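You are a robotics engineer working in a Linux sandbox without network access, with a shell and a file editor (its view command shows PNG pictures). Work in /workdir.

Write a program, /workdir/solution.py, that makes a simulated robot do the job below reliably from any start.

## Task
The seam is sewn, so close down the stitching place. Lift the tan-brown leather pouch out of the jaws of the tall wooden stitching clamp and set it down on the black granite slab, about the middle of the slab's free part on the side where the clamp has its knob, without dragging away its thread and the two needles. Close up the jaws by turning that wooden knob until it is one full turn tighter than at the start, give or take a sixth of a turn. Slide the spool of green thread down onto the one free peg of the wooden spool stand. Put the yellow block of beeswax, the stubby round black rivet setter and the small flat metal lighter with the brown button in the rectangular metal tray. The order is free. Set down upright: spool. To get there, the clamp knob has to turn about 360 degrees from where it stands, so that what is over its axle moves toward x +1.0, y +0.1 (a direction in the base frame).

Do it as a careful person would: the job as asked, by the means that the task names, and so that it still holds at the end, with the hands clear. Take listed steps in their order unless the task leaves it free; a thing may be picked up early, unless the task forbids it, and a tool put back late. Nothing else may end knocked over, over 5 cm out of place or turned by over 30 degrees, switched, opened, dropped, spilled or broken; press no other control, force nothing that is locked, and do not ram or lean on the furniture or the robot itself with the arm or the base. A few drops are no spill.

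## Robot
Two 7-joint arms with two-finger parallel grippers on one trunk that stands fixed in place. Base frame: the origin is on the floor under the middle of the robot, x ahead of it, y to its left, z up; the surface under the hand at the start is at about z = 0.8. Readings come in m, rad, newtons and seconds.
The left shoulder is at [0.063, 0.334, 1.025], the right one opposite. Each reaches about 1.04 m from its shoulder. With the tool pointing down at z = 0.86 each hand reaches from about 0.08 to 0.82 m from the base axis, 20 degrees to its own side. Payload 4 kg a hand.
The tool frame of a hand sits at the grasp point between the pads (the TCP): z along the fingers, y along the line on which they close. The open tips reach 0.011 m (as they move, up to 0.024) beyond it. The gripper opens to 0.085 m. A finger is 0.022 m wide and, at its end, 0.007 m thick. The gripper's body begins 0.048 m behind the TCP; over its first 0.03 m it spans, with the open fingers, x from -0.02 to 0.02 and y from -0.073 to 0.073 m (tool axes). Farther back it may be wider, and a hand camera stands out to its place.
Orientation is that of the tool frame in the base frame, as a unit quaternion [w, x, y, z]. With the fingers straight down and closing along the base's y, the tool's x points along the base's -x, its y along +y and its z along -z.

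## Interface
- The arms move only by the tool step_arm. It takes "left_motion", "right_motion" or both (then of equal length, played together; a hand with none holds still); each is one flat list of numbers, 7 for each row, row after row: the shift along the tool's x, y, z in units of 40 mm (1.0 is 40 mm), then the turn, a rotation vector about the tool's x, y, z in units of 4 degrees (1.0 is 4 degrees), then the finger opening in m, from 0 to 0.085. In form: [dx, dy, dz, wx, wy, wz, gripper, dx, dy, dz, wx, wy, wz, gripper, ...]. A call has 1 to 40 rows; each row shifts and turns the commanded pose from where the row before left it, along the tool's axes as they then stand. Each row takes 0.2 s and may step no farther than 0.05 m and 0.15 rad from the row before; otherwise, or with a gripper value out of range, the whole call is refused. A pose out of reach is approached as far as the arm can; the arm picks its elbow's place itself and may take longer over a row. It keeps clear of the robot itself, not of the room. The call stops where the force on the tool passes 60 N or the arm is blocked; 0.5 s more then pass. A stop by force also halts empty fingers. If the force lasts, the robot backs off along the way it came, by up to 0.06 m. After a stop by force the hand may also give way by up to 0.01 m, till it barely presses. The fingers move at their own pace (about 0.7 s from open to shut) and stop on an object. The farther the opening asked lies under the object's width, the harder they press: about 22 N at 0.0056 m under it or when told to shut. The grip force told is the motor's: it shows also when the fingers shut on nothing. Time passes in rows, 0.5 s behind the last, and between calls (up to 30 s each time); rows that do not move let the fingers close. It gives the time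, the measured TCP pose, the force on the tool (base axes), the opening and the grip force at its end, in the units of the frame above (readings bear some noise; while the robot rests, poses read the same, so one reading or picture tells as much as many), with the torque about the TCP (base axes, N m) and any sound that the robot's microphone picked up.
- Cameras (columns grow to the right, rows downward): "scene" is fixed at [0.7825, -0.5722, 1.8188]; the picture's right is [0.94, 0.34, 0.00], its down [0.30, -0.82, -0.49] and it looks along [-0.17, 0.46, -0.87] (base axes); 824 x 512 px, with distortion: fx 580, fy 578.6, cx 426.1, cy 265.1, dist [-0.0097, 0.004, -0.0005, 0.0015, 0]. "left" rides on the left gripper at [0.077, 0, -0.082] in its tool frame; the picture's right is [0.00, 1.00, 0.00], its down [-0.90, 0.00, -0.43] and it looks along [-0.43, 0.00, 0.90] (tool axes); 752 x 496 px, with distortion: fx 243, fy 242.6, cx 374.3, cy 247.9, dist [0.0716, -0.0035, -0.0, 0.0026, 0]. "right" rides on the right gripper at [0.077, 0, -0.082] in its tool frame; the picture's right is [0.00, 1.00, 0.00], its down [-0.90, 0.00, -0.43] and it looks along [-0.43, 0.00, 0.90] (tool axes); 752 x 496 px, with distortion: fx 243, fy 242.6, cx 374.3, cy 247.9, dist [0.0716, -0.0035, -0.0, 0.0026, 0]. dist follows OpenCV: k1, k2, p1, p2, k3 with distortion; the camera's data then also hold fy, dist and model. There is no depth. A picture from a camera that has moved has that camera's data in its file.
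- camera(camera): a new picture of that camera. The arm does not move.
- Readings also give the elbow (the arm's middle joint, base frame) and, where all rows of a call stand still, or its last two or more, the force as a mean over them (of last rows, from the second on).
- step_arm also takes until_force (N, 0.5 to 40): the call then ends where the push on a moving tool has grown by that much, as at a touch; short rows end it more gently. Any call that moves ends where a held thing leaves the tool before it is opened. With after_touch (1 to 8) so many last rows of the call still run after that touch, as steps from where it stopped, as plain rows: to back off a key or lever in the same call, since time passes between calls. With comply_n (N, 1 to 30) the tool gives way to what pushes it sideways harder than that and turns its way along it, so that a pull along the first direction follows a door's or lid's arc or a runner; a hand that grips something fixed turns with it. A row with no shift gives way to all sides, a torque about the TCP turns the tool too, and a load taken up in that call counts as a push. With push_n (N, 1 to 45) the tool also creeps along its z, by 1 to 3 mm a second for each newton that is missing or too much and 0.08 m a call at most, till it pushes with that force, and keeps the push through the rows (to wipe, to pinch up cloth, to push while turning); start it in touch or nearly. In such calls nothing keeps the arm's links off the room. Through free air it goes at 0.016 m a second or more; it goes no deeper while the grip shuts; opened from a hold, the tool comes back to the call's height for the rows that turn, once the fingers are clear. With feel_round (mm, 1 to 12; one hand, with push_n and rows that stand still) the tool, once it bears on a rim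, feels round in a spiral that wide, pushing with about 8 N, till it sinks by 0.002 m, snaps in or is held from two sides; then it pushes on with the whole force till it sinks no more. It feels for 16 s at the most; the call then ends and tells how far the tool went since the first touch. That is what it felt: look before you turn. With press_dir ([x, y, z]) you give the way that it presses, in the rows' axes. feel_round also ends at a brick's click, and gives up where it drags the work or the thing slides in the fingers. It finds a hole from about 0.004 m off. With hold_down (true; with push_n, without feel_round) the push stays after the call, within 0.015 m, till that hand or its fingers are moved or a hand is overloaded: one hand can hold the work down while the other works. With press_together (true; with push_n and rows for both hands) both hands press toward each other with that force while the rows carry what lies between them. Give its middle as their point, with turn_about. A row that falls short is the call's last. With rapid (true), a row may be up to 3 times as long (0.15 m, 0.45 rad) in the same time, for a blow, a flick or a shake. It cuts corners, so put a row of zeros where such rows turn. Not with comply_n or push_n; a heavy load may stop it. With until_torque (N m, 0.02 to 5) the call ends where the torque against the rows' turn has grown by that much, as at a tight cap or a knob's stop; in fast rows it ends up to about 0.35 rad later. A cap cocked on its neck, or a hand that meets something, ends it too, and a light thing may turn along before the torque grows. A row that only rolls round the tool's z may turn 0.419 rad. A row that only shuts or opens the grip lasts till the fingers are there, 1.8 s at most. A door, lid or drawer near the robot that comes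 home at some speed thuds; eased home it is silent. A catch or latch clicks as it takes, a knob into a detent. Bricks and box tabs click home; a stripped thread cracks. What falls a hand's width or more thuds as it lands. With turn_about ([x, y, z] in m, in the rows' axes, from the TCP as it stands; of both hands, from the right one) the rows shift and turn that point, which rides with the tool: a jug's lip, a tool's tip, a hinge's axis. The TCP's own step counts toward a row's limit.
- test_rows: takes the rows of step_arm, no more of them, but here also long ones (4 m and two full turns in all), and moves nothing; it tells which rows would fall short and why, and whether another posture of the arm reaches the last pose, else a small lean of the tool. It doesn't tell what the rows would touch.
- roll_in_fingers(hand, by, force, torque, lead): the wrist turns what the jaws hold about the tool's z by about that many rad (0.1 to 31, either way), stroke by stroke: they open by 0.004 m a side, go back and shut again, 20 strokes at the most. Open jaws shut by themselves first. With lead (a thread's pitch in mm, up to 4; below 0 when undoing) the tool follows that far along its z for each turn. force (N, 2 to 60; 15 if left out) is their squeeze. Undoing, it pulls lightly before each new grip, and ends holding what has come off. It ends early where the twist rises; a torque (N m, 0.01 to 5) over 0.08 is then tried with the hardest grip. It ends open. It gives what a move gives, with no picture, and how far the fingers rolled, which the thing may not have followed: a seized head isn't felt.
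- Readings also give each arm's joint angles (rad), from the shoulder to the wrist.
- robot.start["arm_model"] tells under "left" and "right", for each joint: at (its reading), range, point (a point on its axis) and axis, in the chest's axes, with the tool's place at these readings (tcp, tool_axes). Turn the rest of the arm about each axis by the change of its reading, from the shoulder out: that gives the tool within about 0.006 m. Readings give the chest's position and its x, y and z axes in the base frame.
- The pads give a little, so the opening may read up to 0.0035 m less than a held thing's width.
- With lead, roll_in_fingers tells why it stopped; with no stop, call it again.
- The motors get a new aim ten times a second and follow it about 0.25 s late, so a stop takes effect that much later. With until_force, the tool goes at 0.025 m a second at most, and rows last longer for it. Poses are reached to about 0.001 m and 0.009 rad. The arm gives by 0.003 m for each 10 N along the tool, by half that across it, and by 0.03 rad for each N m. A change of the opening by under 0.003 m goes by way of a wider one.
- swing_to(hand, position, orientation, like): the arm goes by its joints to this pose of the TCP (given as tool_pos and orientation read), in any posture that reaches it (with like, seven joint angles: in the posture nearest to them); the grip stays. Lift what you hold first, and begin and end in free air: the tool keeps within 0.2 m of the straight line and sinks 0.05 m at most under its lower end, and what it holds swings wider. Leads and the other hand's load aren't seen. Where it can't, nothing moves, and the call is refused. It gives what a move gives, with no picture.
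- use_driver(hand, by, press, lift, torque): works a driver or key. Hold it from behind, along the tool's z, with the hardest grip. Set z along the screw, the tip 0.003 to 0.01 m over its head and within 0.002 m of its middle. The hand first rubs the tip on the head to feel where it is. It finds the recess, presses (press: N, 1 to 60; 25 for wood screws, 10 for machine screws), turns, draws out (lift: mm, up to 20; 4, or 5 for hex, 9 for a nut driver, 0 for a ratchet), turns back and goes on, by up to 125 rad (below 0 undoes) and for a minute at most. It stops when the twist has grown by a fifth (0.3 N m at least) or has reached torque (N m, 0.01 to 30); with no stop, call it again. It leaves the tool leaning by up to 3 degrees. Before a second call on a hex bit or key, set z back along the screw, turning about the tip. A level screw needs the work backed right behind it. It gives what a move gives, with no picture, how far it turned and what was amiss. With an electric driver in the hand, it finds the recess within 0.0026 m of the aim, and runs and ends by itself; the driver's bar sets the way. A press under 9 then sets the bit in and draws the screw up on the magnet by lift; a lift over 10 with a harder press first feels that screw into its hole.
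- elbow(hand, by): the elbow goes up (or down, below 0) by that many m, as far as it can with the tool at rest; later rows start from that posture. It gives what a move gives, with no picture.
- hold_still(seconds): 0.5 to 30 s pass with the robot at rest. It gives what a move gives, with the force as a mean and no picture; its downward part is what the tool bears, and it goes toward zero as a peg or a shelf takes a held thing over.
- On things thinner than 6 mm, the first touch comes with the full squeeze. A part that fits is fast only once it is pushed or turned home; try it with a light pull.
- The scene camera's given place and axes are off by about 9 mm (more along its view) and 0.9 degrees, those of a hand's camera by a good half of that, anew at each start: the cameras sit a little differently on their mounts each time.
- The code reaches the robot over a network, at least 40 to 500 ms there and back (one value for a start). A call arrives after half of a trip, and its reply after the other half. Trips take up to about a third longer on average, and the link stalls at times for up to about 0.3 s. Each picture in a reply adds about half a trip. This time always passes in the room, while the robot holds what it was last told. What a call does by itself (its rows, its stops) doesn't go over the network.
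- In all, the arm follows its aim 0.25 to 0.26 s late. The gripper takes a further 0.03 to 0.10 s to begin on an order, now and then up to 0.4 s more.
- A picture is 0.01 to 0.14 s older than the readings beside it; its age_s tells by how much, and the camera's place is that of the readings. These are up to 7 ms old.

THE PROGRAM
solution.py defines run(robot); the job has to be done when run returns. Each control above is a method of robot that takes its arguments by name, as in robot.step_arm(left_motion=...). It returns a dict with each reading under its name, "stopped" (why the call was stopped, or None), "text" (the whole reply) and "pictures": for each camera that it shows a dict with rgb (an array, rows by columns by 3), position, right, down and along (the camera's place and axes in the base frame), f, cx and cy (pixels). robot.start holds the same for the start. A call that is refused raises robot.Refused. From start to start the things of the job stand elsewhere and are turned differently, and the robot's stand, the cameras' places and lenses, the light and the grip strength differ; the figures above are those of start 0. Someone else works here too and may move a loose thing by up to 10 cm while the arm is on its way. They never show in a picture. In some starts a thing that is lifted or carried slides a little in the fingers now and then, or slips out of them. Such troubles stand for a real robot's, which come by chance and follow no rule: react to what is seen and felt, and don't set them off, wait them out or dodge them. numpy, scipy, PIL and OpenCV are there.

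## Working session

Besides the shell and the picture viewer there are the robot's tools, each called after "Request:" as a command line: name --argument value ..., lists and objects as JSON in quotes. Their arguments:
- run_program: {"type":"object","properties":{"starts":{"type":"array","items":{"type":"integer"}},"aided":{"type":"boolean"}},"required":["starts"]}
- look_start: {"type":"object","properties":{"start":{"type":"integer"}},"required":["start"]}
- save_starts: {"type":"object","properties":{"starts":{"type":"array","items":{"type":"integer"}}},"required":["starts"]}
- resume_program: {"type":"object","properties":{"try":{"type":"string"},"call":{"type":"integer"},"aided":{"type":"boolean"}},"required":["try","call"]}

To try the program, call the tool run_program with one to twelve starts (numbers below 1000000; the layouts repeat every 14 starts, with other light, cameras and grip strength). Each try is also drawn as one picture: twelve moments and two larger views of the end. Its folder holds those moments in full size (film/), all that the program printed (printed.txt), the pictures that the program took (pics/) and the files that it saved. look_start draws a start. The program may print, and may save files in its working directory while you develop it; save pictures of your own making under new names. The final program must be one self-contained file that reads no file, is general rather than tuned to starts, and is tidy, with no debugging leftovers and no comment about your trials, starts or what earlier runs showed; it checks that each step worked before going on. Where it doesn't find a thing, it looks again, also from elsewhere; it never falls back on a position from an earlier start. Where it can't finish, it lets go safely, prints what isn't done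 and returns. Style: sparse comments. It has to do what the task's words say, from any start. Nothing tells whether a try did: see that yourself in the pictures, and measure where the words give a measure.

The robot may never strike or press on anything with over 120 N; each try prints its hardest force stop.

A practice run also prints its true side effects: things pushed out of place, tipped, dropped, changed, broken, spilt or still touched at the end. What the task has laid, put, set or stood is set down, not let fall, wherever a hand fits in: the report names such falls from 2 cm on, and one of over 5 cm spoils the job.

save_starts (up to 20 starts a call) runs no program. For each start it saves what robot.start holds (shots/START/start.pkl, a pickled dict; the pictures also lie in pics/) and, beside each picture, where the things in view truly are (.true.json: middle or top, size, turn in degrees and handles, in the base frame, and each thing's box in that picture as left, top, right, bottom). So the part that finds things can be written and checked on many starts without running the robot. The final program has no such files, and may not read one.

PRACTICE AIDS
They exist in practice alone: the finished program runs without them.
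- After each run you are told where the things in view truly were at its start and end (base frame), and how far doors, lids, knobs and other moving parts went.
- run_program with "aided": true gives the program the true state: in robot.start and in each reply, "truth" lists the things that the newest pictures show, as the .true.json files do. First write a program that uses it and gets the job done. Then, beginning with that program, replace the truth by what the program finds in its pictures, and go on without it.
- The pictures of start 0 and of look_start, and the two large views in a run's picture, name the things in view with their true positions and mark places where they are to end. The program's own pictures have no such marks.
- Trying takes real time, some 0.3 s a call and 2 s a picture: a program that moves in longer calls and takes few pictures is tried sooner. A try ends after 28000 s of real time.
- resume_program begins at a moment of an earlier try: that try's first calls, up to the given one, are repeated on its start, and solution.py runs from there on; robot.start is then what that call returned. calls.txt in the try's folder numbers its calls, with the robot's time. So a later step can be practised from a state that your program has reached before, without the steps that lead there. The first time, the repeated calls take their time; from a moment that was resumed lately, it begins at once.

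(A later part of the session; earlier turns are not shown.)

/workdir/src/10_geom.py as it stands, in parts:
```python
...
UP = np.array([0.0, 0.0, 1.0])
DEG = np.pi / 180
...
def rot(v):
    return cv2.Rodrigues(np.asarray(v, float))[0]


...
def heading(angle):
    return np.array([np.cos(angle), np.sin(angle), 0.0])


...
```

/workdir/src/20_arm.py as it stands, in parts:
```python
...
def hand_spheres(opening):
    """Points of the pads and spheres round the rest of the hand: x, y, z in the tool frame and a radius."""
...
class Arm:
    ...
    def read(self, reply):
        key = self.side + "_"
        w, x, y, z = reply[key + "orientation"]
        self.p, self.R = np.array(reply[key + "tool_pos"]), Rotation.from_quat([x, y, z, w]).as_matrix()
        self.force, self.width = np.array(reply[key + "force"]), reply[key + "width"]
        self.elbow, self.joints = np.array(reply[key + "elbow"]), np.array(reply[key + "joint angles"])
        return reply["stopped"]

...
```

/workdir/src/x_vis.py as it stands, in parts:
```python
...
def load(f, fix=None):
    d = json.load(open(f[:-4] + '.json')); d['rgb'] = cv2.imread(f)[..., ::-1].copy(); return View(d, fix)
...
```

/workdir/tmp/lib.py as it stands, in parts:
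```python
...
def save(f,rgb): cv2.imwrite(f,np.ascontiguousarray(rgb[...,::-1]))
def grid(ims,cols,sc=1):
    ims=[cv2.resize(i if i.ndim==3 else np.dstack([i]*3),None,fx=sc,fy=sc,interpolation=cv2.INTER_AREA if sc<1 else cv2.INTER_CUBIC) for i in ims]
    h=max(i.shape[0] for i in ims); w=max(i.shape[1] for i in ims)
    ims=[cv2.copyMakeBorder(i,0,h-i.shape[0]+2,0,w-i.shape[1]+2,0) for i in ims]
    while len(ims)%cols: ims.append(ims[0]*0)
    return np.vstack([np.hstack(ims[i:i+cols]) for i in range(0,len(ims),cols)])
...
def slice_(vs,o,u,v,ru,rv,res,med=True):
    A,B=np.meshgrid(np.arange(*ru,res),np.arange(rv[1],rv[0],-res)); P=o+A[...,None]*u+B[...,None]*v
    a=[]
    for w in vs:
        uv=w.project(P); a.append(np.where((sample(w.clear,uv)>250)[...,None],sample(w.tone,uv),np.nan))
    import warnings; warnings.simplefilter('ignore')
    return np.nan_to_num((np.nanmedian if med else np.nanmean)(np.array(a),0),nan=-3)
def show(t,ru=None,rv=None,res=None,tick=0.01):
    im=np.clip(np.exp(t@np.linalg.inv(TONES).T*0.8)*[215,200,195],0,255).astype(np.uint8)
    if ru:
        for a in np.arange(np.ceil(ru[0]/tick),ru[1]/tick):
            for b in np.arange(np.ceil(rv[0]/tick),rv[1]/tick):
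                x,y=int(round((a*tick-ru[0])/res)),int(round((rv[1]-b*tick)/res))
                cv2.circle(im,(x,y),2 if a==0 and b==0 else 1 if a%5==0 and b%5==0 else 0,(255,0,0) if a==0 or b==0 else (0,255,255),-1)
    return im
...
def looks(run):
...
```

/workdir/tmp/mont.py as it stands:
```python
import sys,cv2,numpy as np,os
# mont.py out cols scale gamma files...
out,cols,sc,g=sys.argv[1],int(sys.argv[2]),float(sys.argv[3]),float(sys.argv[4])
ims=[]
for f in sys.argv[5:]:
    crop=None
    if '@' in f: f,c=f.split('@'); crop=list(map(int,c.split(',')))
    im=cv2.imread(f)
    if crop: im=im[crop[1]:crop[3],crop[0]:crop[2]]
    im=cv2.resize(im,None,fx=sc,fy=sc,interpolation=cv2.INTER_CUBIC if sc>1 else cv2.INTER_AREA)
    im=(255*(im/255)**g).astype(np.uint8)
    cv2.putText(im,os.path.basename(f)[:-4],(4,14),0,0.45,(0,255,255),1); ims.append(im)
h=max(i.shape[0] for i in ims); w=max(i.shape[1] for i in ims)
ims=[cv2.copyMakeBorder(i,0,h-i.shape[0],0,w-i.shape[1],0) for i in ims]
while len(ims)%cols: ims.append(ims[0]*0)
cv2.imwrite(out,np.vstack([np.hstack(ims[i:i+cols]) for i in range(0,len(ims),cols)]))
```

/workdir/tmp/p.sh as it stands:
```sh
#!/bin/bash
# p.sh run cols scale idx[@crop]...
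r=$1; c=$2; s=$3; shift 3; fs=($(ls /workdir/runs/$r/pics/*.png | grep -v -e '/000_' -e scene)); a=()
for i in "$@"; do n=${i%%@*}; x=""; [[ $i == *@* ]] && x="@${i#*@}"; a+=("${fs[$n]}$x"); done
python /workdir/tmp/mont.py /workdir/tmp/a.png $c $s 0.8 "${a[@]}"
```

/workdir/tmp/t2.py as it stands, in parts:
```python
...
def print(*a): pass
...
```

Request:
run_program --starts '[45,1,5,6,9,12]' --aided true

```text
start 45: the program ran to its end; ended at 887 s after 424 calls; force stops 0; side effects: key pouch was dropped, not set down; unstitched key pouch was let fall 19 cm into its place; picture: runs/013_start45/film.png
truly, at the start (base frame, m): unstitched key pouch middle [0.805, -0.003, 1.06], turned -87.0 degrees; granite slab east end top [0.86, -0.125, 0.83], turned -90.0 degrees; clamp knob middle [0.66, -0.047, 0.88], turned to 0.0 degrees (shut -660.0, open 1800.0); thread spool middle [0.437, 0.114, 0.823], turned -169.0 degrees; sixth spool peg top [0.35, -0.05, 0.814], turned -90.0 degrees; beeswax block middle [0.419, 0.22, 0.809], turned -94.0 degrees; scrap tray top [0.291, -0.201, 0.804], turned -48.0 degrees; rivet setter middle [0.755, -0.213, 0.81], turned -85.0 degrees; scrap tray middle [0.291, -0.201, 0.815], turned -48.0 degrees; mini lighter middle [0.478, -0.027, 0.806], turned 169.0 degrees; thread spool middle [0.35, 0.07, 0.837], turned -30.0 degrees; thread spool middle [0.35, 0.13, 0.837], turned -50.0 degrees; thread spool middle [0.35, 0.01, 0.837], turned -10.0 degrees; thread spool middle [0.35, 0.19, 0.837], turned -70.0 degrees; spool stand middle [0.35, 0.1, 0.831], turned -90.0 degrees; thread spool middle [0.35, 0.25, 0.837], turned -90.0 degrees
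truly, at the end (base frame, m): unstitched key pouch middle [0.836, -0.137, 0.837], turned -23.0 degrees; granite slab east end top [0.86, -0.125, 0.83], turned -90.0 degrees; clamp knob middle [0.66, -0.044, 0.88], turned to -359.3 degrees (shut -660.0, open 1800.0); thread spool middle [0.35, -0.05, 0.837], turned -90.0 degrees; sixth spool peg top [0.35, -0.05, 0.814], turned -90.0 degrees; beeswax block middle [0.319, -0.2, 0.813], turned -48.0 degrees; scrap tray top [0.291, -0.201, 0.804], turned -48.0 degrees; rivet setter middle [0.285, -0.23, 0.814], turned -138.0 degrees; scrap tray middle [0.291, -0.201, 0.815], turned -48.0 degrees; mini lighter middle [0.279, -0.164, 0.81], turned 132.0 degrees; thread spool middle [0.35, 0.25, 0.837], turned -90.0 degrees; sanding block middle [0.555, -0.52, 0.815], turned -85.0 degrees; glue brush middle [0.53, 0.4, 0.805], turned -86.0 degrees; wool dauber middle [0.587, -0.393, 0.807], turned 112.0 degrees; bone folder middle [0.56, 0.561, 0.803], turned -82.0 degrees; wool dauber middle [0.602, -0.344, 0.807], turned 120.0 degrees
truly, parts that move: clamp knob turns from -660 (shut) to 1800 (open) degrees: 0 at the start, -359.3 to 0 on the way, -359.3 at the end; lighter button slides from 0 (shut) to 3 (open) mm: -0 at the start, -0 to 0.3 on the way, -0 at the end; moving jaw slides from -6 (shut) to 15 (open) mm: 0 at the start, -3 to 0 on the way, -3 at the end
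While trying to lay the pouch on the slab: the held thing left the tool
While trying to lay the pouch on the slab: no hold on the pouch
While trying to put the spool on its peg: the held thing left the tool
While trying to put the wax in the tray: the held thing left the tool
While trying to put the lighter in the tray: the held thing left the tool
While trying to put the setter in the tray: the held thing left the tool

start 1: the program ran to its end; ended at 719 s after 305 calls; force stops 0; side effects: needle was pushed out of place; key pouch was dropped, not set down; unstitched key pouch was let fall 15 cm into its place; picture: runs/013_start1/film.png
truly, at the start (base frame, m): unstitched key pouch middle [0.855, 0.147, 1.06], turned -87.0 degrees; granite slab east end top [0.91, 0.025, 0.83], turned -90.0 degrees; clamp knob middle [0.71, 0.103, 0.88], turned to 0.0 degrees (shut -660.0, open 1800.0); thread spool middle [0.523, 0.276, 0.823], turned 69.0 degrees; sixth spool peg top [0.4, 0.1, 0.814], turned -90.0 degrees; beeswax block middle [0.646, 0.358, 0.809], turned 131.0 degrees; scrap tray top [0.42, -0.277, 0.804], turned 166.0 degrees; rivet setter middle [0.805, -0.063, 0.81], turned -85.0 degrees; scrap tray middle [0.42, -0.277, 0.815], turned 166.0 degrees; mini lighter middle [0.356, -0.097, 0.806], turned 60.0 degrees; thread spool middle [0.4, 0.16, 0.837], turned -10.0 degrees; thread spool middle [0.4, 0.22, 0.837], turned -30.0 degrees; thread spool middle [0.4, 0.28, 0.837], turned -50.0 degrees; lighter button middle [0.338, -0.094, 0.806], slid to -0.0 (shut 0.0, open 0.003); spool stand middle [0.4, 0.25, 0.831], turned -90.0 degrees; thread spool middle [0.4, 0.34, 0.837], turned -70.0 degrees
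truly, at the end (base frame, m): unstitched key pouch middle [0.885, 0.041, 0.837], turned 0.0 degrees; granite slab east end top [0.91, 0.025, 0.83], turned -90.0 degrees; clamp knob middle [0.71, 0.106, 0.88], turned to -358.1 degrees (shut -660.0, open 1800.0); thread spool middle [0.401, 0.099, 0.837], turned 139.0 degrees; sixth spool peg top [0.4, 0.1, 0.814], turned -90.0 degrees; beeswax block middle [0.45, -0.272, 0.813], turned 75.0 degrees; scrap tray top [0.42, -0.278, 0.804], turned 165.0 degrees; rivet setter middle [0.396, -0.291, 0.814], turned -105.0 degrees; scrap tray middle [0.42, -0.278, 0.815], turned 165.0 degrees; mini lighter middle [0.39, -0.255, 0.81], turned 164.0 degrees; thread spool middle [0.4, 0.4, 0.837], turned -90.0 degrees; thread spool middle [0.4, 0.34, 0.837], turned -70.0 degrees; thread spool middle [0.4, 0.28, 0.837], turned -50.0 degrees; lighter button middle [0.392, -0.273, 0.81], slid to -0.0 (shut 0.0, open 0.003); thread spool middle [0.4, 0.22, 0.837], turned -30.0 degrees; glue brush middle [0.58, 0.55, 0.805], turned -86.0 degrees
truly, parts that move: clamp knob turns from -660 (shut) to 1800 (open) degrees: 0 at the start, -358.1 to 0.2 on the way, -358.1 at the end; lighter button slides from 0 (shut) to 3 (open) mm: -0 at the start, -0 to -0 on the way, -0 at the end; moving jaw slides from -6 (shut) to 15 (open) mm: 0 at the start, -3 to 0 on the way, -3 at the end; orange pouch flap turns from 0 (shut) to 165 (open) degrees: -0 at the start, -0 to -0 on the way, -0 at the end
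While trying to lay the pouch on the slab: the held thing left the tool
While trying to put the spool on its peg: the held thing left the tool
While trying to put the wax in the tray: the held thing left the tool
While trying to put the lighter in the tray: the held thing left the tool
While trying to put the setter in the tray: the held thing left the tool

start 5: the program ran to its end; ended at 994 s after 395 calls; force stops 0; side effects: key pouch was dropped, not set down; unstitched key pouch was let fall 21 cm into its place; picture: runs/013_start5/film.png
truly, at the start (base frame, m): unstitched key pouch middle [0.755, 0.247, 1.06], turned -87.0 degrees; granite slab east end top [0.81, 0.125, 0.83], turned -90.0 degrees; clamp knob middle [0.61, 0.203, 0.88], turned to 0.0 degrees (shut -660.0, open 1800.0); thread spool middle [0.392, 0.312, 0.823], turned -106.0 degrees; sixth spool peg top [0.3, 0.2, 0.814], turned -90.0 degrees; beeswax block middle [0.428, 0.479, 0.809], turned -19.0 degrees; scrap tray top [0.357, -0.223, 0.804], turned -120.0 degrees; rivet setter middle [0.705, 0.037, 0.81], turned -85.0 degrees; scrap tray middle [0.357, -0.223, 0.815], turned -120.0 degrees; mini lighter middle [0.335, -0.105, 0.806], turned -34.0 degrees; thread spool middle [0.3, 0.26, 0.837], turned -10.0 degrees; moving jaw middle [0.659, 0.223, 0.935], slid to 0.0 (shut -0.006, open 0.015); thread spool middle [0.3, 0.32, 0.837], turned -30.0 degrees; wool dauber middle [0.552, -0.094, 0.807], turned 120.0 degrees; wool dauber middle [0.537, -0.143, 0.807], turned 112.0 degrees; thread spool middle [0.3, 0.38, 0.837], turned -50.0 degrees
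truly, at the end (base frame, m): unstitched key pouch middle [0.78, 0.12, 0.837], turned -15.0 degrees; granite slab east end top [0.81, 0.125, 0.83], turned -90.0 degrees; clamp knob middle [0.61, 0.206, 0.88], turned to -357.8 degrees (shut -660.0, open 1800.0); thread spool middle [0.302, 0.199, 0.837], turned -43.0 degrees; sixth spool peg top [0.3, 0.2, 0.814], turned -90.0 degrees; beeswax block middle [0.351, -0.255, 0.813], turned -33.0 degrees; scrap tray top [0.357, -0.223, 0.804], turned -120.0 degrees; rivet setter middle [0.369, -0.17, 0.814], turned -120.0 degrees; scrap tray middle [0.357, -0.223, 0.815], turned -120.0 degrees; mini lighter middle [0.374, -0.225, 0.81], turned -177.0 degrees; thread spool middle [0.3, 0.5, 0.837], turned -90.0 degrees; thread spool middle [0.3, 0.44, 0.837], turned -70.0 degrees; thread spool middle [0.3, 0.38, 0.837], turned -50.0 degrees; thread spool middle [0.3, 0.32, 0.837], turned -30.0 degrees; spool stand middle [0.3, 0.35, 0.831], turned -90.0 degrees; thread spool middle [0.3, 0.26, 0.837], turned -10.0 degrees
truly, parts that move: clamp knob turns from -660 (shut) to 1800 (open) degrees: 0 at the start, -357.8 to 0 on the way, -357.8 at the end; moving jaw slides from -6 (shut) to 15 (open) mm: 0 at the start, -3 to 0 on the way, -3 at the end; lighter button slides from 0 (shut) to 3 (open) mm: -0 at the start, -0 to -0 on the way, -0 at the end
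While trying to lay the pouch on the slab: the held thing left the tool
While trying to put the spool on its peg: the held thing left the tool
While trying to put the wax in the tray: the held thing left the tool
While trying to put the lighter in the tray: the held thing left the tool
While trying to put the setter in the tray: the held thing left the tool
While trying to put the setter in the tray: the setter is nowhere to be seen
While trying to put the setter in the tray: the setter is nowhere to be seen
While trying to put the setter in the tray: the setter is nowhere to be seen
Not done: put the setter in the tray

start 6: the program ran to its end; ended at 1074 s after 520 calls; force stops 0; side effects: key pouch was dropped, not set down; unstitched key pouch was let fall 10 cm into its place; picture: runs/013_start6/film.png
truly, at the start (base frame, m): unstitched key pouch middle [0.805, 0.297, 1.06], turned -87.0 degrees; granite slab east end top [0.86, 0.175, 0.83], turned -90.0 degrees; clamp knob middle [0.66, 0.253, 0.88], turned to 0.0 degrees (shut -660.0, open 1800.0); thread spool middle [0.453, 0.671, 0.823], turned -31.0 degrees; sixth spool peg top [0.35, 0.25, 0.814], turned -90.0 degrees; beeswax block middle [0.589, 0.552, 0.809], turned 12.0 degrees; scrap tray top [0.334, -0.061, 0.804], turned -57.0 degrees; rivet setter middle [0.755, 0.087, 0.81], turned -85.0 degrees; scrap tray middle [0.334, -0.061, 0.815], turned -57.0 degrees; mini lighter middle [0.464, -0.142, 0.806], turned -76.0 degrees; thread spool middle [0.35, 0.31, 0.837], turned -10.0 degrees; thread spool middle [0.35, 0.37, 0.837], turned -30.0 degrees; wool dauber middle [0.602, -0.044, 0.807], turned 120.0 degrees; wool dauber middle [0.587, -0.093, 0.807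], turned 112.0 degrees; lighter button middle [0.479, -0.131, 0.806], slid to -0.0 (shut 0.0, open 0.003); thread spool middle [0.35, 0.43, 0.837], turned -50.0 degrees
truly, at the end (base frame, m): unstitched key pouch middle [0.817, 0.181, 0.837], turned -34.0 degrees; granite slab east end top [0.86, 0.175, 0.83], turned -90.0 degrees; clamp knob middle [0.66, 0.256, 0.88], turned to -360.4 degrees (shut -660.0, open 1800.0); thread spool middle [0.35, 0.25, 0.837], turned -4.0 degrees; sixth spool peg top [0.35, 0.25, 0.814], turned -90.0 degrees; beeswax block middle [0.396, -0.11, 0.813], turned 34.0 degrees; scrap tray top [0.361, -0.076, 0.804], turned -56.0 degrees; rivet setter middle [0.356, -0.039, 0.814], turned 124.0 degrees; scrap tray middle [0.361, -0.076, 0.815], turned -56.0 degrees; mini lighter middle [0.394, -0.144, 0.806], turned -62.0 degrees; thread spool middle [0.35, 0.49, 0.837], turned -70.0 degrees; thread spool middle [0.35, 0.43, 0.837], turned -50.0 degrees; thread spool middle [0.35, 0.55, 0.837], turned -90.0 degrees; thread spool middle [0.35, 0.37, 0.837], turned -30.0 degrees; spool stand middle [0.35, 0.4, 0.831], turned -90.0 degrees; thread spool middle [0.35, 0.31, 0.837], turned -10.0 degrees
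truly, parts that move: clamp knob turns from -660 (shut) to 1800 (open) degrees: 0 at the start, -360.7 to 0 on the way, -360.4 at the end; lighter button slides from 0 (shut) to 3 (open) mm: -0 at the start, -0 to -0 on the way, -0 at the end; moving jaw slides from -6 (shut) to 15 (open) mm: 0 at the start, -3 to 0 on the way, -3 at the end; orange pouch flap turns from 0 (shut) to 165 (open) degrees: -0 at the start, -0 to -0 on the way, -0 at the end
While trying to lay the pouch on the slab: the held thing left the tool
While trying to lay the pouch on the slab: no room to grip the pouch
While trying to lay the pouch on the slab: no room to grip the pouch
While trying to lay the pouch on the slab: no room to grip the pouch
Not done: lay the pouch on the slab
While trying to put the spool on its peg: the left arm stopped: stopped in row 15 (left hand): the held thing left the tool; the commanded pose is now the measured one
While trying to put the wax in the tray: the held thing left the tool
While trying to put the lighter in the tray: the held thing left the tool
While trying to put the lighter in the tray: no hold on the lighter
While trying to put the lighter in the tray: no hold on the lighter
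While trying to put the lighter in the tray: no hold on the lighter
Not done: put the lighter in the tray
While trying to put the setter in the tray: the held thing left the tool

start 9: the program ran to its end; ended at 1355 s after 571 calls; force stops 0; side effects: spool tipped; key pouch was dropped, not set down; spool was dropped, not set down; unstitched key pouch was let fall 21 cm into its place; picture: runs/013_start9/film.png
truly, at the start (base frame, m): unstitched key pouch middle [0.805, 0.197, 1.06], turned -87.0 degrees; granite slab east end top [0.86, 0.075, 0.83], turned -90.0 degrees; clamp knob middle [0.66, 0.153, 0.88], turned to 0.0 degrees (shut -660.0, open 1800.0); thread spool middle [0.381, 0.584, 0.823], turned -46.0 degrees; sixth spool peg top [0.35, 0.15, 0.814], turned -90.0 degrees; beeswax block middle [0.446, 0.208, 0.809], turned 136.0 degrees; scrap tray top [0.477, 0.0, 0.804], turned 141.0 degrees; rivet setter middle [0.755, -0.013, 0.81], turned -85.0 degrees; scrap tray middle [0.477, 0.0, 0.815], turned 141.0 degrees; mini lighter middle [0.276, -0.07, 0.806], turned -174.0 degrees; thread spool middle [0.35, 0.21, 0.837], turned -10.0 degrees; thread spool middle [0.35, 0.27, 0.837], turned -30.0 degrees; thread spool middle [0.35, 0.33, 0.837], turned -50.0 degrees; spool stand middle [0.35, 0.3, 0.831], turned -90.0 degrees; thread spool middle [0.35, 0.39, 0.837], turned -70.0 degrees; moving jaw middle [0.709, 0.172, 0.935], slid to 0.0 (shut -0.006, open 0.015)
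truly, at the end (base frame, m): unstitched key pouch middle [0.812, 0.145, 0.833], turned -44.0 degrees; granite slab east end top [0.86, 0.075, 0.83], turned -90.0 degrees; clamp knob middle [0.66, 0.156, 0.88], turned to -360.1 degrees (shut -660.0, open 1800.0); thread spool middle [0.453, 0.274, 0.819], turned -42.0 degrees; sixth spool peg top [0.35, 0.15, 0.814], turned -90.0 degrees; beeswax block middle [0.506, -0.01, 0.813], turned 50.0 degrees; scrap tray top [0.477, 0.0, 0.804], turned 141.0 degrees; rivet setter middle [0.459, -0.004, 0.814], turned 141.0 degrees; scrap tray middle [0.477, 0.0, 0.815], turned 141.0 degrees; mini lighter middle [0.459, 0.035, 0.81], turned -39.0 degrees; thread spool middle [0.35, 0.45, 0.837], turned -90.0 degrees; thread spool middle [0.35, 0.39, 0.837], turned -70.0 degrees; thread spool middle [0.35, 0.33, 0.837], turned -50.0 degrees; thread spool middle [0.35, 0.27, 0.837], turned -30.0 degrees; spool stand middle [0.35, 0.3, 0.831], turned -90.0 degrees; glue brush middle [0.53, 0.6, 0.805], turned -86.0 degrees
truly, parts that move: clamp knob turns from -660 (shut) to 1800 (open) degrees: 0 at the start, -360.1 to 0.1 on the way, -360.1 at the end; moving jaw slides from -6 (shut) to 15 (open) mm: 0 at the start, -3 to 0 on the way, -3 at the end; lighter button slides from 0 (shut) to 3 (open) mm: -0 at the start, -0 to -0 on the way, -0 at the end
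While trying to lay the pouch on the slab: the held thing left the tool
While trying to lay the pouch on the slab: no hold on the pouch
While trying to lay the pouch on the slab: no hold on the pouch
While trying to lay the pouch on the slab: no hold on the pouch
Not done: lay the pouch on the slab
While trying to put the spool on its peg: the held thing left the tool
While trying to put the spool on its peg: no hold on the spool
While trying to put the spool on its peg: no hold on the spool
While trying to put the spool on its peg: no hold on the spool
Not done: put the spool on its peg
While trying to put the wax in the tray: the held thing left the tool
While trying to put the lighter in the tray: the held thing left the tool
While trying to put the setter in the tray: the held thing left the tool

start 12: the program ran to its end; ended at 831 s after 384 calls; force stops 0; side effects: key pouch was dropped, not set down; unstitched key pouch was let fall 21 cm into its place; picture: runs/013_start12/film.png
truly, at the start (base frame, m): unstitched key pouch middle [0.755, 0.047, 1.06], turned -87.0 degrees; granite slab east end top [0.81, -0.075, 0.83], turned -90.0 degrees; clamp knob middle [0.61, 0.003, 0.88], turned to 0.0 degrees (shut -660.0, open 1800.0); thread spool middle [0.423, 0.084, 0.823], turned -83.0 degrees; sixth spool peg top [0.3, 0.0, 0.814], turned -90.0 degrees; beeswax block middle [0.384, 0.141, 0.809], turned -166.0 degrees; scrap tray top [0.293, -0.295, 0.804], turned -83.0 degrees; rivet setter middle [0.705, -0.163, 0.81], turned -85.0 degrees; scrap tray middle [0.293, -0.295, 0.815], turned -83.0 degrees; mini lighter middle [0.52, -0.103, 0.806], turned 150.0 degrees; glue brush middle [0.48, 0.45, 0.805], turned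 -86.0 degrees; thread spool middle [0.3, 0.3, 0.837], turned -90.0 degrees; bone folder middle [0.51, 0.61, 0.803], turned -82.0 degrees; thread spool middle [0.3, 0.06, 0.837], turned -10.0 degrees; lighter button middle [0.517, -0.121, 0.806], slid to -0.0 (shut 0.0, open 0.003); wool dauber middle [0.552, -0.294, 0.807], turned 120.0 degrees
truly, at the end (base frame, m): unstitched key pouch middle [0.775, -0.053, 0.837], turned 18.0 degrees; granite slab east end top [0.81, -0.075, 0.83], turned -90.0 degrees; clamp knob middle [0.61, 0.006, 0.88], turned to -360.6 degrees (shut -660.0, open 1800.0); thread spool middle [0.302, -0.001, 0.837], turned -2.0 degrees; sixth spool peg top [0.3, 0.0, 0.814], turned -90.0 degrees; beeswax block middle [0.308, -0.321, 0.813], turned -174.0 degrees; scrap tray top [0.293, -0.295, 0.804], turned -83.0 degrees; rivet setter middle [0.277, -0.286, 0.814], turned -84.0 degrees; scrap tray middle [0.293, -0.295, 0.815], turned -83.0 degrees; mini lighter middle [0.306, -0.256, 0.81], turned -84.0 degrees; sanding block middle [0.505, -0.47, 0.815], turned -85.0 degrees; thread spool middle [0.3, 0.3, 0.837], turned -90.0 degrees; glue brush middle [0.48, 0.45, 0.805], turned -86.0 degrees; wool dauber middle [0.537, -0.343, 0.807], turned 112.0 degrees; edge slicker middle [0.538, -0.62, 0.812], turned -8.0 degrees; thread spool middle [0.3, 0.24, 0.837], turned -70.0 degrees
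truly, parts that move: clamp knob turns from -660 (shut) to 1800 (open) degrees: 0 at the start, -360.6 to 0.1 on the way, -360.6 at the end; lighter button slides from 0 (shut) to 3 (open) mm: -0 at the start, -0 to -0 on the way, -0 at the end; moving jaw slides from -6 (shut) to 15 (open) mm: 0 at the start, -3 to 0 on the way, -3 at the end
While trying to lay the pouch on the slab: the held thing left the tool
While trying to lay the pouch on the slab: the right arm stopped: stopped in row 1 (right hand): the held thing left the tool; the commanded pose is now the measured one
While trying to lay the pouch on the slab: the right arm stopped: stopped in row 1 (right hand): the held thing left the tool; the commanded pose is now the measured one
While trying to lay the pouch on the slab: no hold on the pouch
Not done: lay the pouch on the slab
While trying to put the spool on its peg: the held thing left the tool
While trying to put the wax in the tray: the held thing left the tool
While trying to put the lighter in the tray: the held thing left the tool
While trying to put the setter in the tray: the held thing left the tool
```

```bash
cd /workdir && f() { sed -n "/$2/,/$3/p" runs/013_start$1/dbg.txt | cut -c1-135 | head -$4; echo; }; f 45 'DROP pouch' '## turn' 22; f 12 'DROP pouch' '## turn' 16; f 9 'DROP spool' '## put the wax' 22;  f 6 'DROP wax' '## put the setter' 62; f 5 'DROP setter' 'xxx' 10; grep -h DROP runs/013*/dbg.txt | grep -v pouch | tr '\n' ' '; grep -c noway runs/013*/dbg.txt
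```

```text
  DROP pouch [ 0.796 -0.113  1.066] 0
!! Trouble('the held thing left the tool') 
## lay the pouch on the slab
    [pic 12 right]
  find pouch [(0.43, [0.8282, -0.1314, 0.8393], -24, 0), (0.23, [0.878, -0.1531, 0.8393], -20, 0)]
    [pic 13 left]
    [pic 14 left]
    [pic 15 left]
    [pic 16 left]
    [pic 17 left]
    [pic 18 right]
    [pic 19 right]
    [pic 20 right]
    [pic 21 right]
    [pic 22 right]
  find pouch [(0.97, [0.6642, 0.4205, 0.8093], 6, 0), (0.9, [0.8244, -0.1316, 0.8393], -23, 0)]
    [pic 23 right]
  find pouch [(0.99, [0.8244, -0.1317, 0.8393], -23, 0), (0.33, [0.8724, -0.1516, 0.8393], -21, 0)]
  find setter [(0.09, [0.7568, -0.215, 0.8103], 4, 0), (0.03, [0.7366, -0.2168, 0.8103], -172, 0)]
  take pouch right [ 0.813  -0.1269  0.8561] [-12. -29.   0.] -47 0.068
    [pic 24 right]
  again 0.99 [-0.0004  0.0001  0.    ] 0

  DROP pouch [ 0.742 -0.056  1.1  ] 0
!! Trouble('the held thing left the tool') 
## lay the pouch on the slab
    [pic 12 right]
  find pouch [(0.69, [0.7672, -0.0609, 0.8391], 22, 0), (0.24, [0.8186, -0.0408, 0.8391], 21, 0)]
    [pic 13 right]
  find pouch [(0.86, [0.7645, -0.0608, 0.8391], 22, 0), (0.27, [0.7147, -0.0807, 0.8391], 22, 0)]
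  find setter [(0.47, [0.7057, -0.1601, 0.8101], -6, 0), (0.16, [0.7252, -0.1588, 0.8101], 10, 0)]
  take pouch right [ 0.7607 -0.0624  0.8551] [  5. -11.   0.] 1 0.068
    [pic 14 right]
  again 0.95 [-0.0012 -0.0005  0.    ] 0
  grip False [-0.0001 -0.0002  0.0017] 0.0392 [0.1 0.5 2.6]
    [pic 15 right]
  find pouch [(1.0, [0.7651, -0.0607, 0.8391], 21, 0), (0.3, [0.814, -0.043, 0.8391], 19, 0)]
  find setter [(0.0, [0.7912, -0.1596, 0.8101], 2, 0), (0.0, [0.8163, -0.1705, 0.8101], 99, 0)]
  take pouch right [ 0.7536 -0.0652  0.8559] [ 12. -30.   0.] 0 0.068

  DROP spool [0.455 0.285 0.907] 50
!! Trouble('the held thing left the tool') 
## put the spool on its peg
    [pic 79 left]
  find spool [(0.71, [0.4519, 0.2719, 0.8222], 48, 1), (0.34, [0.5095, 0.2624, 0.8377], 96, 1)]
    [pic 80 left]
  find spool [(0.68, [0.4538, 0.2746, 0.8222], 47, 1), (0.47, [0.5088, 0.2588, 0.8377], 94, 1)]
  find wax [(0.79, [0.4467, 0.2085, 0.8132], -44, 0), (0.22, [0.4607, 0.1894, 0.8132], -60, 0)]
  take spool left [0.4579 0.2791 0.8322] [-21.  19.   0.] 42 0.056
    [pic 81 left]
  again 0.4 [-0.0128 -0.0151  0.    ] 4
    [pic 82 left]
  find spool [(0.7, [0.4524, 0.2728, 0.8222], 48, 1), (0.49, [0.5089, 0.2593, 0.8377], 94, 1)]
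  find wax [(0.77, [0.4466, 0.2084, 0.8132], -44, 0), (0.22, [0.4608, 0.189, 0.8132], -60, 0)]
  take spool left [0.4566 0.2773 0.8322] [-21.  19.   0.] 42 0.056
    [pic 83 left]
  again 0.41 [-0.0114 -0.0142  0.    ] 9
    [pic 84 left]
  find spool [(0.7, [0.4538, 0.2741, 0.8222], 48, 1), (0.48, [0.5106, 0.2605, 0.8377], 3, 1)]
  find wax [(0.78, [0.4467, 0.2083, 0.8132], -44, 0), (0.22, [0.4608, 0.1889, 0.8132], -60, 0)]
  take spool left [0.4579 0.2786 0.8322] [-21.  19.   0.] 42 0.056
    [pic 85 left]

  DROP wax [0.331 0.023 0.891] 0
!! Trouble('the held thing left the tool') 
## put the wax in the tray
    [pic 55 right]
  tray 1.03 [ 0.0005 -0.001   0.    ]
  in tray wax 0.0 [-0.031  0.047]
  in tray wax 0.0 [-0.005 -0.026]
  in tray wax 0.0 [ 0.038 -0.046]
  in tray wax -0.0 [0.01  0.015]
  in tray wax 0.0 [-0.055  0.027]
  in tray wax 0.0 [-0.076 -0.003]
  in tray wax 0.0 [-0.035 -0.043]
  in tray wax -0.0 [ 0.04  -0.044]
  in tray wax 0.0 [-0.059  0.019]
  in tray wax 0.0 [ 0.027 -0.036]
  in tray wax -0.0 [ 0.044 -0.021]
  in tray wax 0.0 [-0.029 -0.038]
    [pic 56 right]
  find wax [(0.63, [0.3034, 0.0311, 0.845], -64, 2), (0.54, [0.3164, 0.0529, 0.813], 22, 0)]
    [pic 57 left]
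  find wax [(0.87, [0.3156, 0.0573, 0.813], 27, 0), (0.54, [0.3139, 0.0572, 0.825], 16, 1)]
    [pic 58 right]
  find wax [(0.81, [0.316, 0.0566, 0.813], 26, 0), (0.54, [0.314, 0.0596, 0.825], 22, 1)]
  take wax right [0.316  0.0566 0.8258] [ 0. -0.  0.] -31 0.046
    [pic 59 right]
  again 0.76 [0.0007 0.0004 0.    ] 0
  grip False [ 0.0016 -0.0009  0.0012] 0.0305 [ 0.8 -0.4 -0.1]
    [pic 60 right]
  tray 0.84 [-0.0017 -0.001   0.    ]
  spot [ 0.028  0.012 -0.002] 0.0035 90 tray [ 0.3334 -0.0622  0.815 ] -57.5
  down True [-0.0002 -0.0007  0.0014] 0.03 [-0.4 -0.9  0.5]
    [pic 61 right]
  tray 0.94 [-0.0004  0.0002  0.    ]
  in tray wax 0.67 [0.03  0.012]
## put the lighter in the tray
    [pic 62 right]
  find lighter [(0.73, [0.464, -0.1425, 0.811], 14, 0), (0.35, [0.4367, -0.1493, 0.811], -166, 0)]
  take lighter right [ 0.4601 -0.1434  0.8264] [ 0. -0.  0.] -12 0.0305
    [pic 63 right]
  again 0.67 [ 0.0005 -0.0002  0.    ] 1
  grip False [-0.0002 -0.0013 -0.0001] 0.0148 [ 0.5  0.5 -0.2]
  DROP lighter [ 0.396 -0.13   0.888] 50
!! Trouble('the held thing left the tool') 
## put the lighter in the tray
    [pic 64 right]
  tray 1.02 [0.0019 0.0013 0.    ]
  in tray lighter 0.44 [0.077 0.009]
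  in tray lighter 0.41 [-0.061 -0.021]
  in tray lighter 0.35 [ 0.04  -0.037]
  in tray lighter 0.33 [-0.041 -0.041]
  in tray lighter 0.39 [0.055 0.019]
  in tray lighter 0.37 [ 0.041 -0.037]
  in tray lighter 0.32 [-0.04  -0.039]
  in tray lighter 0.28 [-0.061 -0.025]
    [pic 65 right]
  find lighter [(0.72, [0.3835, -0.13, 0.811], 20, 0), (0.6, [0.3826, -0.1278, 0.811], 26, 1)]
    [pic 66 left]
  find lighter [(0.64, [0.3838, -0.1299, 0.811], 21, 0), (0.51, [0.3828, -0.128, 0.811], 29, 1)]
  take lighter left [ 0.3849 -0.1327  0.8248] [ 0. -0.  0.] -14 0.053000000000000005
    [pic 67 left]
  again 0.66 [ 0.0002 -0.0003  0.    ] 3
  touched [ 0.0006 -0.0015  0.0247] [0.8 0.7 2.4]

  DROP setter [ 0.412 -0.215  0.885] 50
!! Trouble('the held thing left the tool') 
## put the setter in the tray
    [pic 46 right]
  tray 0.92 [0.001  0.0005 0.    ]
  in tray setter 0.63 [-0.056 -0.017]
  in tray setter 0.56 [-0.005  0.019]
  in tray setter 0.53 [ 0.039 -0.04 ]
  in tray setter 0.5 [-0.022 -0.037]
    [pic 47 right]

  DROP spool [0.537 0.275 0.901] 0   DROP wax [0.622 0.342 0.885] 50   DROP lighter [ 0.367 -0.107  0.886] 50   DROP setter [ 0.484 -0.231  0.885] 50   DROP spool [0.415 0.052 0.897] 0   DROP wax [0.378 0.076 0.885] 0   DROP lighter [ 0.308 -0.242  0.891] 50   DROP setter [ 0.427 -0.308  0.891] 50   DROP spool [0.465 0.023 0.899] 0   DROP wax [ 0.388 -0.117  0.89 ] 0   DROP lighter [ 0.42  -0.105  0.889] 0   DROP setter [ 0.613 -0.24   0.887] 0   DROP spool [0.414 0.268 0.897] 50   DROP wax [ 0.326 -0.018  0.891] 50   DROP lighter [ 0.312 -0.147  0.88 ] 50   DROP setter [ 0.412 -0.215  0.885] 50   DROP wax [0.331 0.023 0.891] 0   DROP lighter [ 0.396 -0.13   0.888] 50   DROP setter [0.66  0.063 0.885] 0   DROP spool [0.455 0.285 0.907] 50   DROP wax [0.447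 0.206 0.885] 50   DROP lighter [ 0.379 -0.063  0.891] 0   DROP setter [ 0.745 -0.037  0.885] 50 runs/013_start1/dbg.txt:0
runs/013_start12/dbg.txt:0
runs/013_start45/dbg.txt:0
runs/013_start5/dbg.txt:0
runs/013_start6/dbg.txt:0
runs/013_start9/dbg.txt:0
```

```bash
cd /workdir && f() { sed -n "/$2/,/$3/p" runs/013_start$1/dbg.txt | grep -e take -e touched -e grip -e '!!' -e tray\  | grep -v 'in tray'| cut -c1-135 | head -$4; echo; }; f 45 'DROP pouch' '## turn' 14;  f 12 'DROP pouch' '## turn' 12; f 6 'DROP lighter' '## put the setter' 30; tmp/p.sh 013_start9 2 0.8 80 81; cp tmp/a.png tmp/b.png; tmp/p.sh 013_start6 3 0.6 66 67 68
```

```text
!! Trouble('the held thing left the tool') 
  take pouch right [ 0.813  -0.1269  0.8561] [-12. -29.   0.] -47 0.068
  grip False [-0.0001  0.0007  0.0014] 0.0397 [-1.  -0.8  3.1]
  take pouch right [ 0.8186 -0.1293  0.8561] [ -8. -20.   0.] -43 0.068
  grip False [ 0.0003 -0.0001  0.0015] 0.0395 [-0.6 -0.1  3.1]
  take pouch right [ 0.8201 -0.1305  0.8561] [ -8. -21.   0.] -42 0.068
  grip False [0.0002 0.0005 0.0005] 0.0397 [-0.9 -1.2  3.1]
  take pouch right [ 0.817  -0.1294  0.8561] [-11. -30.   0.] -44 0.068
  grip False [ 0.0006 -0.0003  0.0015] 0.0396 [-0.9 -0.4  1.8]
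  take pouch right [ 0.8184 -0.1307  0.8561] [-11. -30.   0.] -44 0.068
  grip False [ 0.002  -0.0001  0.0008] 0.04 [ 0.3 -0.5  1.7]
  take pouch right [ 0.8199 -0.131   0.8561] [-11. -30.   0.] -44 0.068
  grip False [-0.      0.0003  0.0013] 0.0397 [-0.2  0.3  2.9]
  take pouch right [ 0.8214 -0.1317  0.8561] [-11. -30.   0.] -43 0.068

!! Trouble('the held thing left the tool') 
  take pouch right [ 0.7607 -0.0624  0.8551] [  5. -11.   0.] 1 0.068
  grip False [-0.0001 -0.0002  0.0017] 0.0392 [0.1 0.5 2.6]
  take pouch right [ 0.7536 -0.0652  0.8559] [ 12. -30.   0.] 0 0.068
  grip False [0.0005 0.0005 0.0011] 0.0393 [-1.1 -0.5  2.8]
  take pouch right [ 0.7603 -0.0576  0.8551] [  4. -11.   0.] -2 0.068
!! Trouble('the right arm stopped: stopped in row 1 (right hand): the held thing left the tool; the commanded pose is now the measured 
!! Trouble('the right arm stopped: stopped in row 1 (right hand): the held thing left the tool; the commanded pose is now the measured 
  take pouch left [ 0.7523 -0.0571  0.8559] [ 11. -30.   0.] 61 0.068
  grip False [0.0001 0.0008 0.0016] 0.0393 [-0.1 -0.4  2.6]
  take pouch right [ 0.7558 -0.0556  0.8559] [ 11. -30.   0.] -2 0.068
  grip False [-0.0001  0.      0.0005] 0.0392 [0.3 0.1 2.3]

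!! Trouble('the held thing left the tool') 
  tray 1.02 [0.0019 0.0013 0.    ]
  take lighter left [ 0.3849 -0.1327  0.8248] [ 0. -0.  0.] -14 0.053000000000000005
  touched [ 0.0006 -0.0015  0.0247] [0.8 0.7 2.4]
  take lighter right [ 0.3856 -0.1329  0.8248] [ 0.  0. -0.] 83 0.058
  take lighter right [ 0.3849 -0.1336  0.8248] [ 0. -0.  0.] -97 0.058
  touched [-0.0001 -0.0001  0.0243] [ 0.3 -0.4  0.6]
  take lighter right [ 0.3894 -0.1408  0.8273] [20.  9. -0.] 102 0.058
  touched [0.0002 0.0003 0.0162] [-0.8  0.1  1. ]
  take lighter left [ 0.3855 -0.133   0.8248] [ 0. -0.  0.] -10 0.058
  touched [0.0011 0.0008 0.0246] [ 0.1 -0.8  0.2]
  take lighter right [ 0.3852 -0.1375  0.8264] [ 0. -0.  0.] -3 0.021500000000000002
  touched [0.0004 0.0001 0.0266] [-0.3 -1.2  4.1]
!! Trouble('no hold on the lighter') 
  take lighter left [ 0.3842 -0.1378  0.8264] [ 0. -0.  0.] 84 0.021500000000000002
  touched [0.0026 0.0012 0.0134] [0.  0.4 5.5]
  take lighter left [ 0.3893 -0.1444  0.8264] [0. 0. 0.] -98 0.0305
  touched [-0.0002 -0.0002  0.0186] [0.2 0.3 1.5]
  take lighter right [ 0.3814 -0.1481  0.8288] [ 10. -20.   0.] -5 0.025500000000000002
  touched [-0.0006 -0.0005  0.0162] [-1.1 -1.3  0.3]
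  take lighter right [ 0.3896 -0.1447  0.8264] [ 0. -0.  0.] -3 0.0305
  touched [-0.     -0.0001  0.0192] [0.3 0.4 0.7]
  take lighter left [ 0.3978 -0.1406  0.8288] [-10.  20.   0.] -109 0.0305
  touched [-0.0003  0.0001  0.0188] [-0.6  0.8  0.9]
  take lighter left [ 0.3803 -0.1484  0.8288] [ 10. -20.   0.] 95 0.025500000000000002
  touched [ 0.0008 -0.0003  0.0162] [-0.7  1.5  0.2]
  take lighter left [ 0.3889 -0.144   0.8264] [ 0. -0.  0.] 83 0.0305
  touched [ 0.0002 -0.0009  0.019 ] [-0.1 -0.5  0.7]
!! Trouble('no hold on the lighter') 
  take lighter left [ 0.3898 -0.1447  0.8264] [0. 0. 0.] -98 0.0305
```

View /workdir/tmp/b.png

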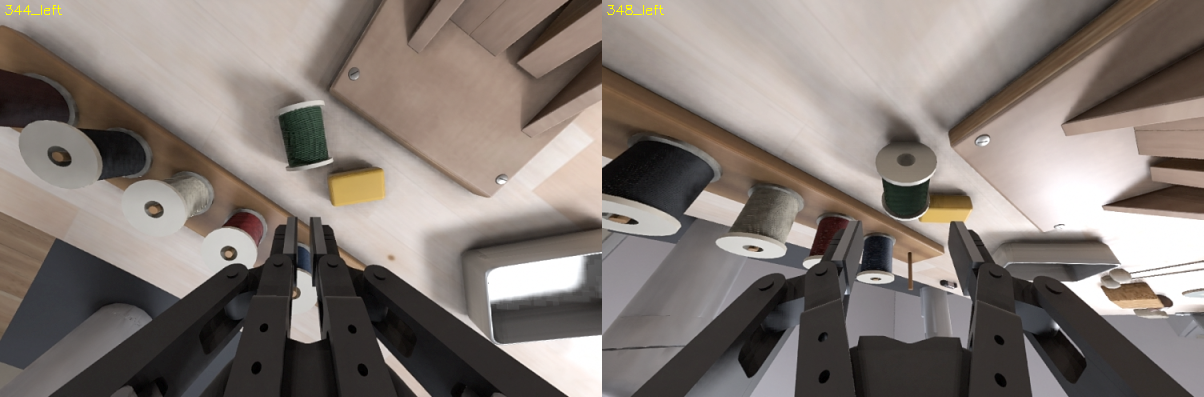

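View /workdir/tmp/a.png

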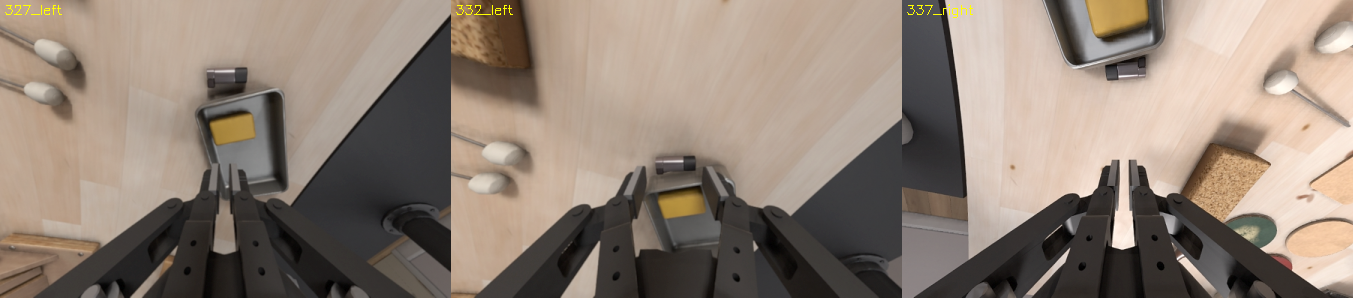

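```bash
cd /workdir && python - <<'E'
import json,glob
seen=set()
for f in sorted(glob.glob('shots/0/**/*.true.json',recursive=True)):
    d=json.load(open(f))
    for t in (d if isinstance(d,list) else d.get('things',d)):
        if isinstance(t,dict) and t.get('name') not in seen:
            seen.add(t.get('name')); print({k:v for k,v in t.items() if k not in('box',)})
E
python - <<'E'
exec(open('/workdir/tmp/lib.py').read())
L=looks('013_start6')
y=-57*DEG; c=np.array([0.334,-0.061,0.83])
ims=[show(slice_([L[i]],c,heading(y),heading(y+np.pi/2),(-0.08,0.12),(-0.06,0.06),0.0003),(-0.08,0.12),(-0.06,0.06),0.0003) for i in (64,66)]
save('/workdir/tmp/a.png',grid(ims,2))
E
```

```text
{'name': 'unstitched key pouch', 'centre': [0.905, -0.003, 1.06], 'size': [0.014, 0.108, 0.052], 'yaw': -87.0, 'tilt': 0, 'foot_top_z': [1.034, 1.086]}
{'name': 'granite slab east end', 'top': [0.96, -0.125, 0.83], 'size': [0.13, 0.19], 'yaw': -90.0}
{'name': 'clamp knob', 'centre': [0.76, -0.047, 0.88], 'handles': [[0.76, -0.052, 0.88]], 'moves': 'turns', 'axis': [0.06, -1.0, 0.0], 'pivot': [0.76, -0.051, 0.88], 'now': 0.0, 'shut_open': [-660.0, 1800.0]}
{'name': 'thread spool', 'centre': [0.544, 0.35, 0.823], 'size': [0.041, 0.041, 0.047], 'yaw': 22.0, 'tilt': 0, 'foot_top_z': [0.8, 0.847]}
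{'name': 'sixth spool peg', 'top': [0.45, -0.05, 0.814], 'size': [0.048, 0.048], 'yaw': -90.0}
{'name': 'beeswax block', 'centre': [0.649, 0.224, 0.809], 'size': [0.05, 0.03, 0.018], 'yaw': -83.0, 'tilt': 0, 'foot_top_z': [0.8, 0.818]}
{'name': 'scrap tray', 'top': [0.549, -0.376, 0.804], 'size': [0.124, 0.084], 'yaw': -88.0}
{'name': 'rivet setter', 'centre': [0.855, -0.213, 0.81], 'size': [0.02, 0.02, 0.044], 'yaw': -85.0, 'tilt': 90, 'foot_top_z': [0.798, 0.821]}
{'name': 'mini lighter', 'centre': [0.637, -0.244, 0.806], 'size': [0.015, 0.041, 0.013], 'yaw': 100.0, 'tilt': 0, 'foot_top_z': [0.8, 0.813]}
{'name': 'spool stand', 'centre': [0.45, 0.1, 0.831], 'size': [0.38, 0.07, 0.062], 'yaw': -90.0, 'tilt': 0, 'foot_top_z': [0.8, 0.862]}
```

View /workdir/tmp/a.png

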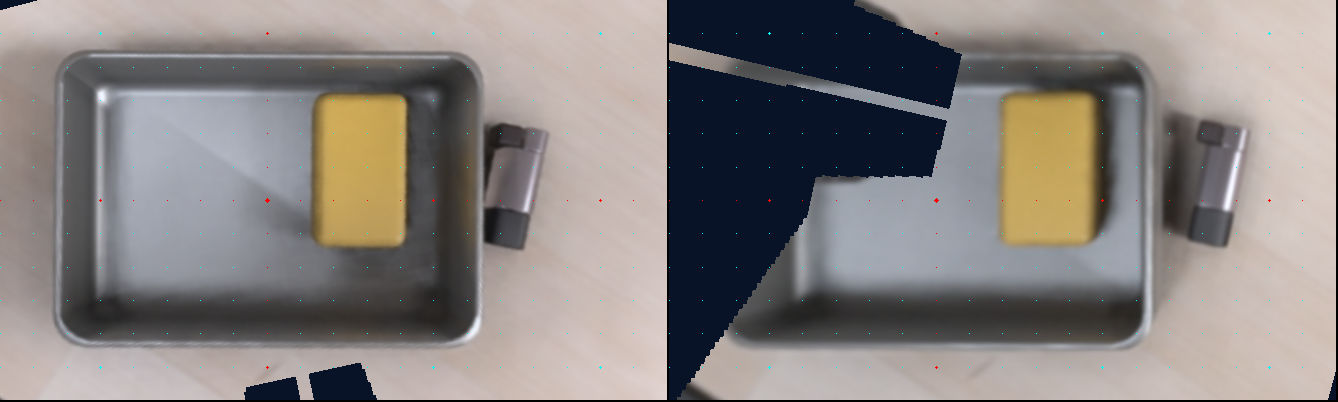

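```bash
cd /workdir && python - <<'E'
exec(open('/workdir/tmp/lib.py').read())
L=looks('013_start6')
y=-57*DEG; c=np.array([0.334,-0.061,0.83]); A=rot(UP*y)
ims=[]
for i in (67,68,69,70):
    im=show(slice_([L[i]],c,heading(y),heading(y+np.pi/2),(0.0,0.12),(-0.06,0.06),0.00035),(0.0,0.12),(-0.06,0.06),0.00035)
    p,R=L[i].tool; print(i,p,(p-c)@A)
    if i in(67,69):
        s=hand_spheres(0.053); q=(p+s[s[:,3]==0,:3]@R.T-c)@A
        for x,yy,_ in q: cv2.circle(im,(int(x/0.00035),int((0.06-yy)/0.00035)),2,(0,255,0),-1)
    ims.append(im)
save('/workdir/tmp/a.png',grid(ims,4))
E
sed -n "/DROP lighter/,/## put the setter/p" runs/013_start6/dbg.txt | grep -v 'in tray' | sed -n 7,24p | cut -c1-120
```

```text
67 [ 0.3848 -0.133   0.8495] [0.0881 0.0034 0.0195]
68 [ 0.4113 -0.205   0.8958] [ 0.1629 -0.0136  0.0658]
69 [ 0.3859 -0.1331  0.8501] [0.0887 0.0043 0.0201]
70 [ 0.3509 -0.0631  0.8942] [0.011  0.013  0.0642]
  find lighter [(0.72, [0.3835, -0.13, 0.811], 20, 0), (0.6, [0.3826, -0.1278, 0.811], 26, 1)]
    [pic 66 left]
  find lighter [(0.64, [0.3838, -0.1299, 0.811], 21, 0), (0.51, [0.3828, -0.128, 0.811], 29, 1)]
  take lighter left [ 0.3849 -0.1327  0.8248] [ 0. -0.  0.] -14 0.053000000000000005
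    [pic 67 left]
  again 0.66 [ 0.0002 -0.0003  0.    ] 3
  touched [ 0.0006 -0.0015  0.0247] [0.8 0.7 2.4]
    [pic 68 right]
  find lighter [(0.75, [0.3843, -0.1302, 0.811], 25, 0), (0.62, [0.3832, -0.1282, 0.811], 31, 1)]
  take lighter right [ 0.3856 -0.1329  0.8248] [ 0.  0. -0.] 83 0.058
    [pic 69 right]
  again 0.18 [ 0.0008 -0.0011  0.    ] -14
    [pic 70 right]
  find lighter [(0.73, [0.3836, -0.1309, 0.811], 25, 0), (0.63, [0.3824, -0.1291, 0.811], 31, 1)]
  take lighter right [ 0.3849 -0.1336  0.8248] [ 0. -0.  0.] -97 0.058
    [pic 71 right]
  again 0.68 [ 0.0007 -0.0016  0.    ] 1
  touched [-0.0001 -0.0001  0.0243] [ 0.3 -0.4  0.6]
```

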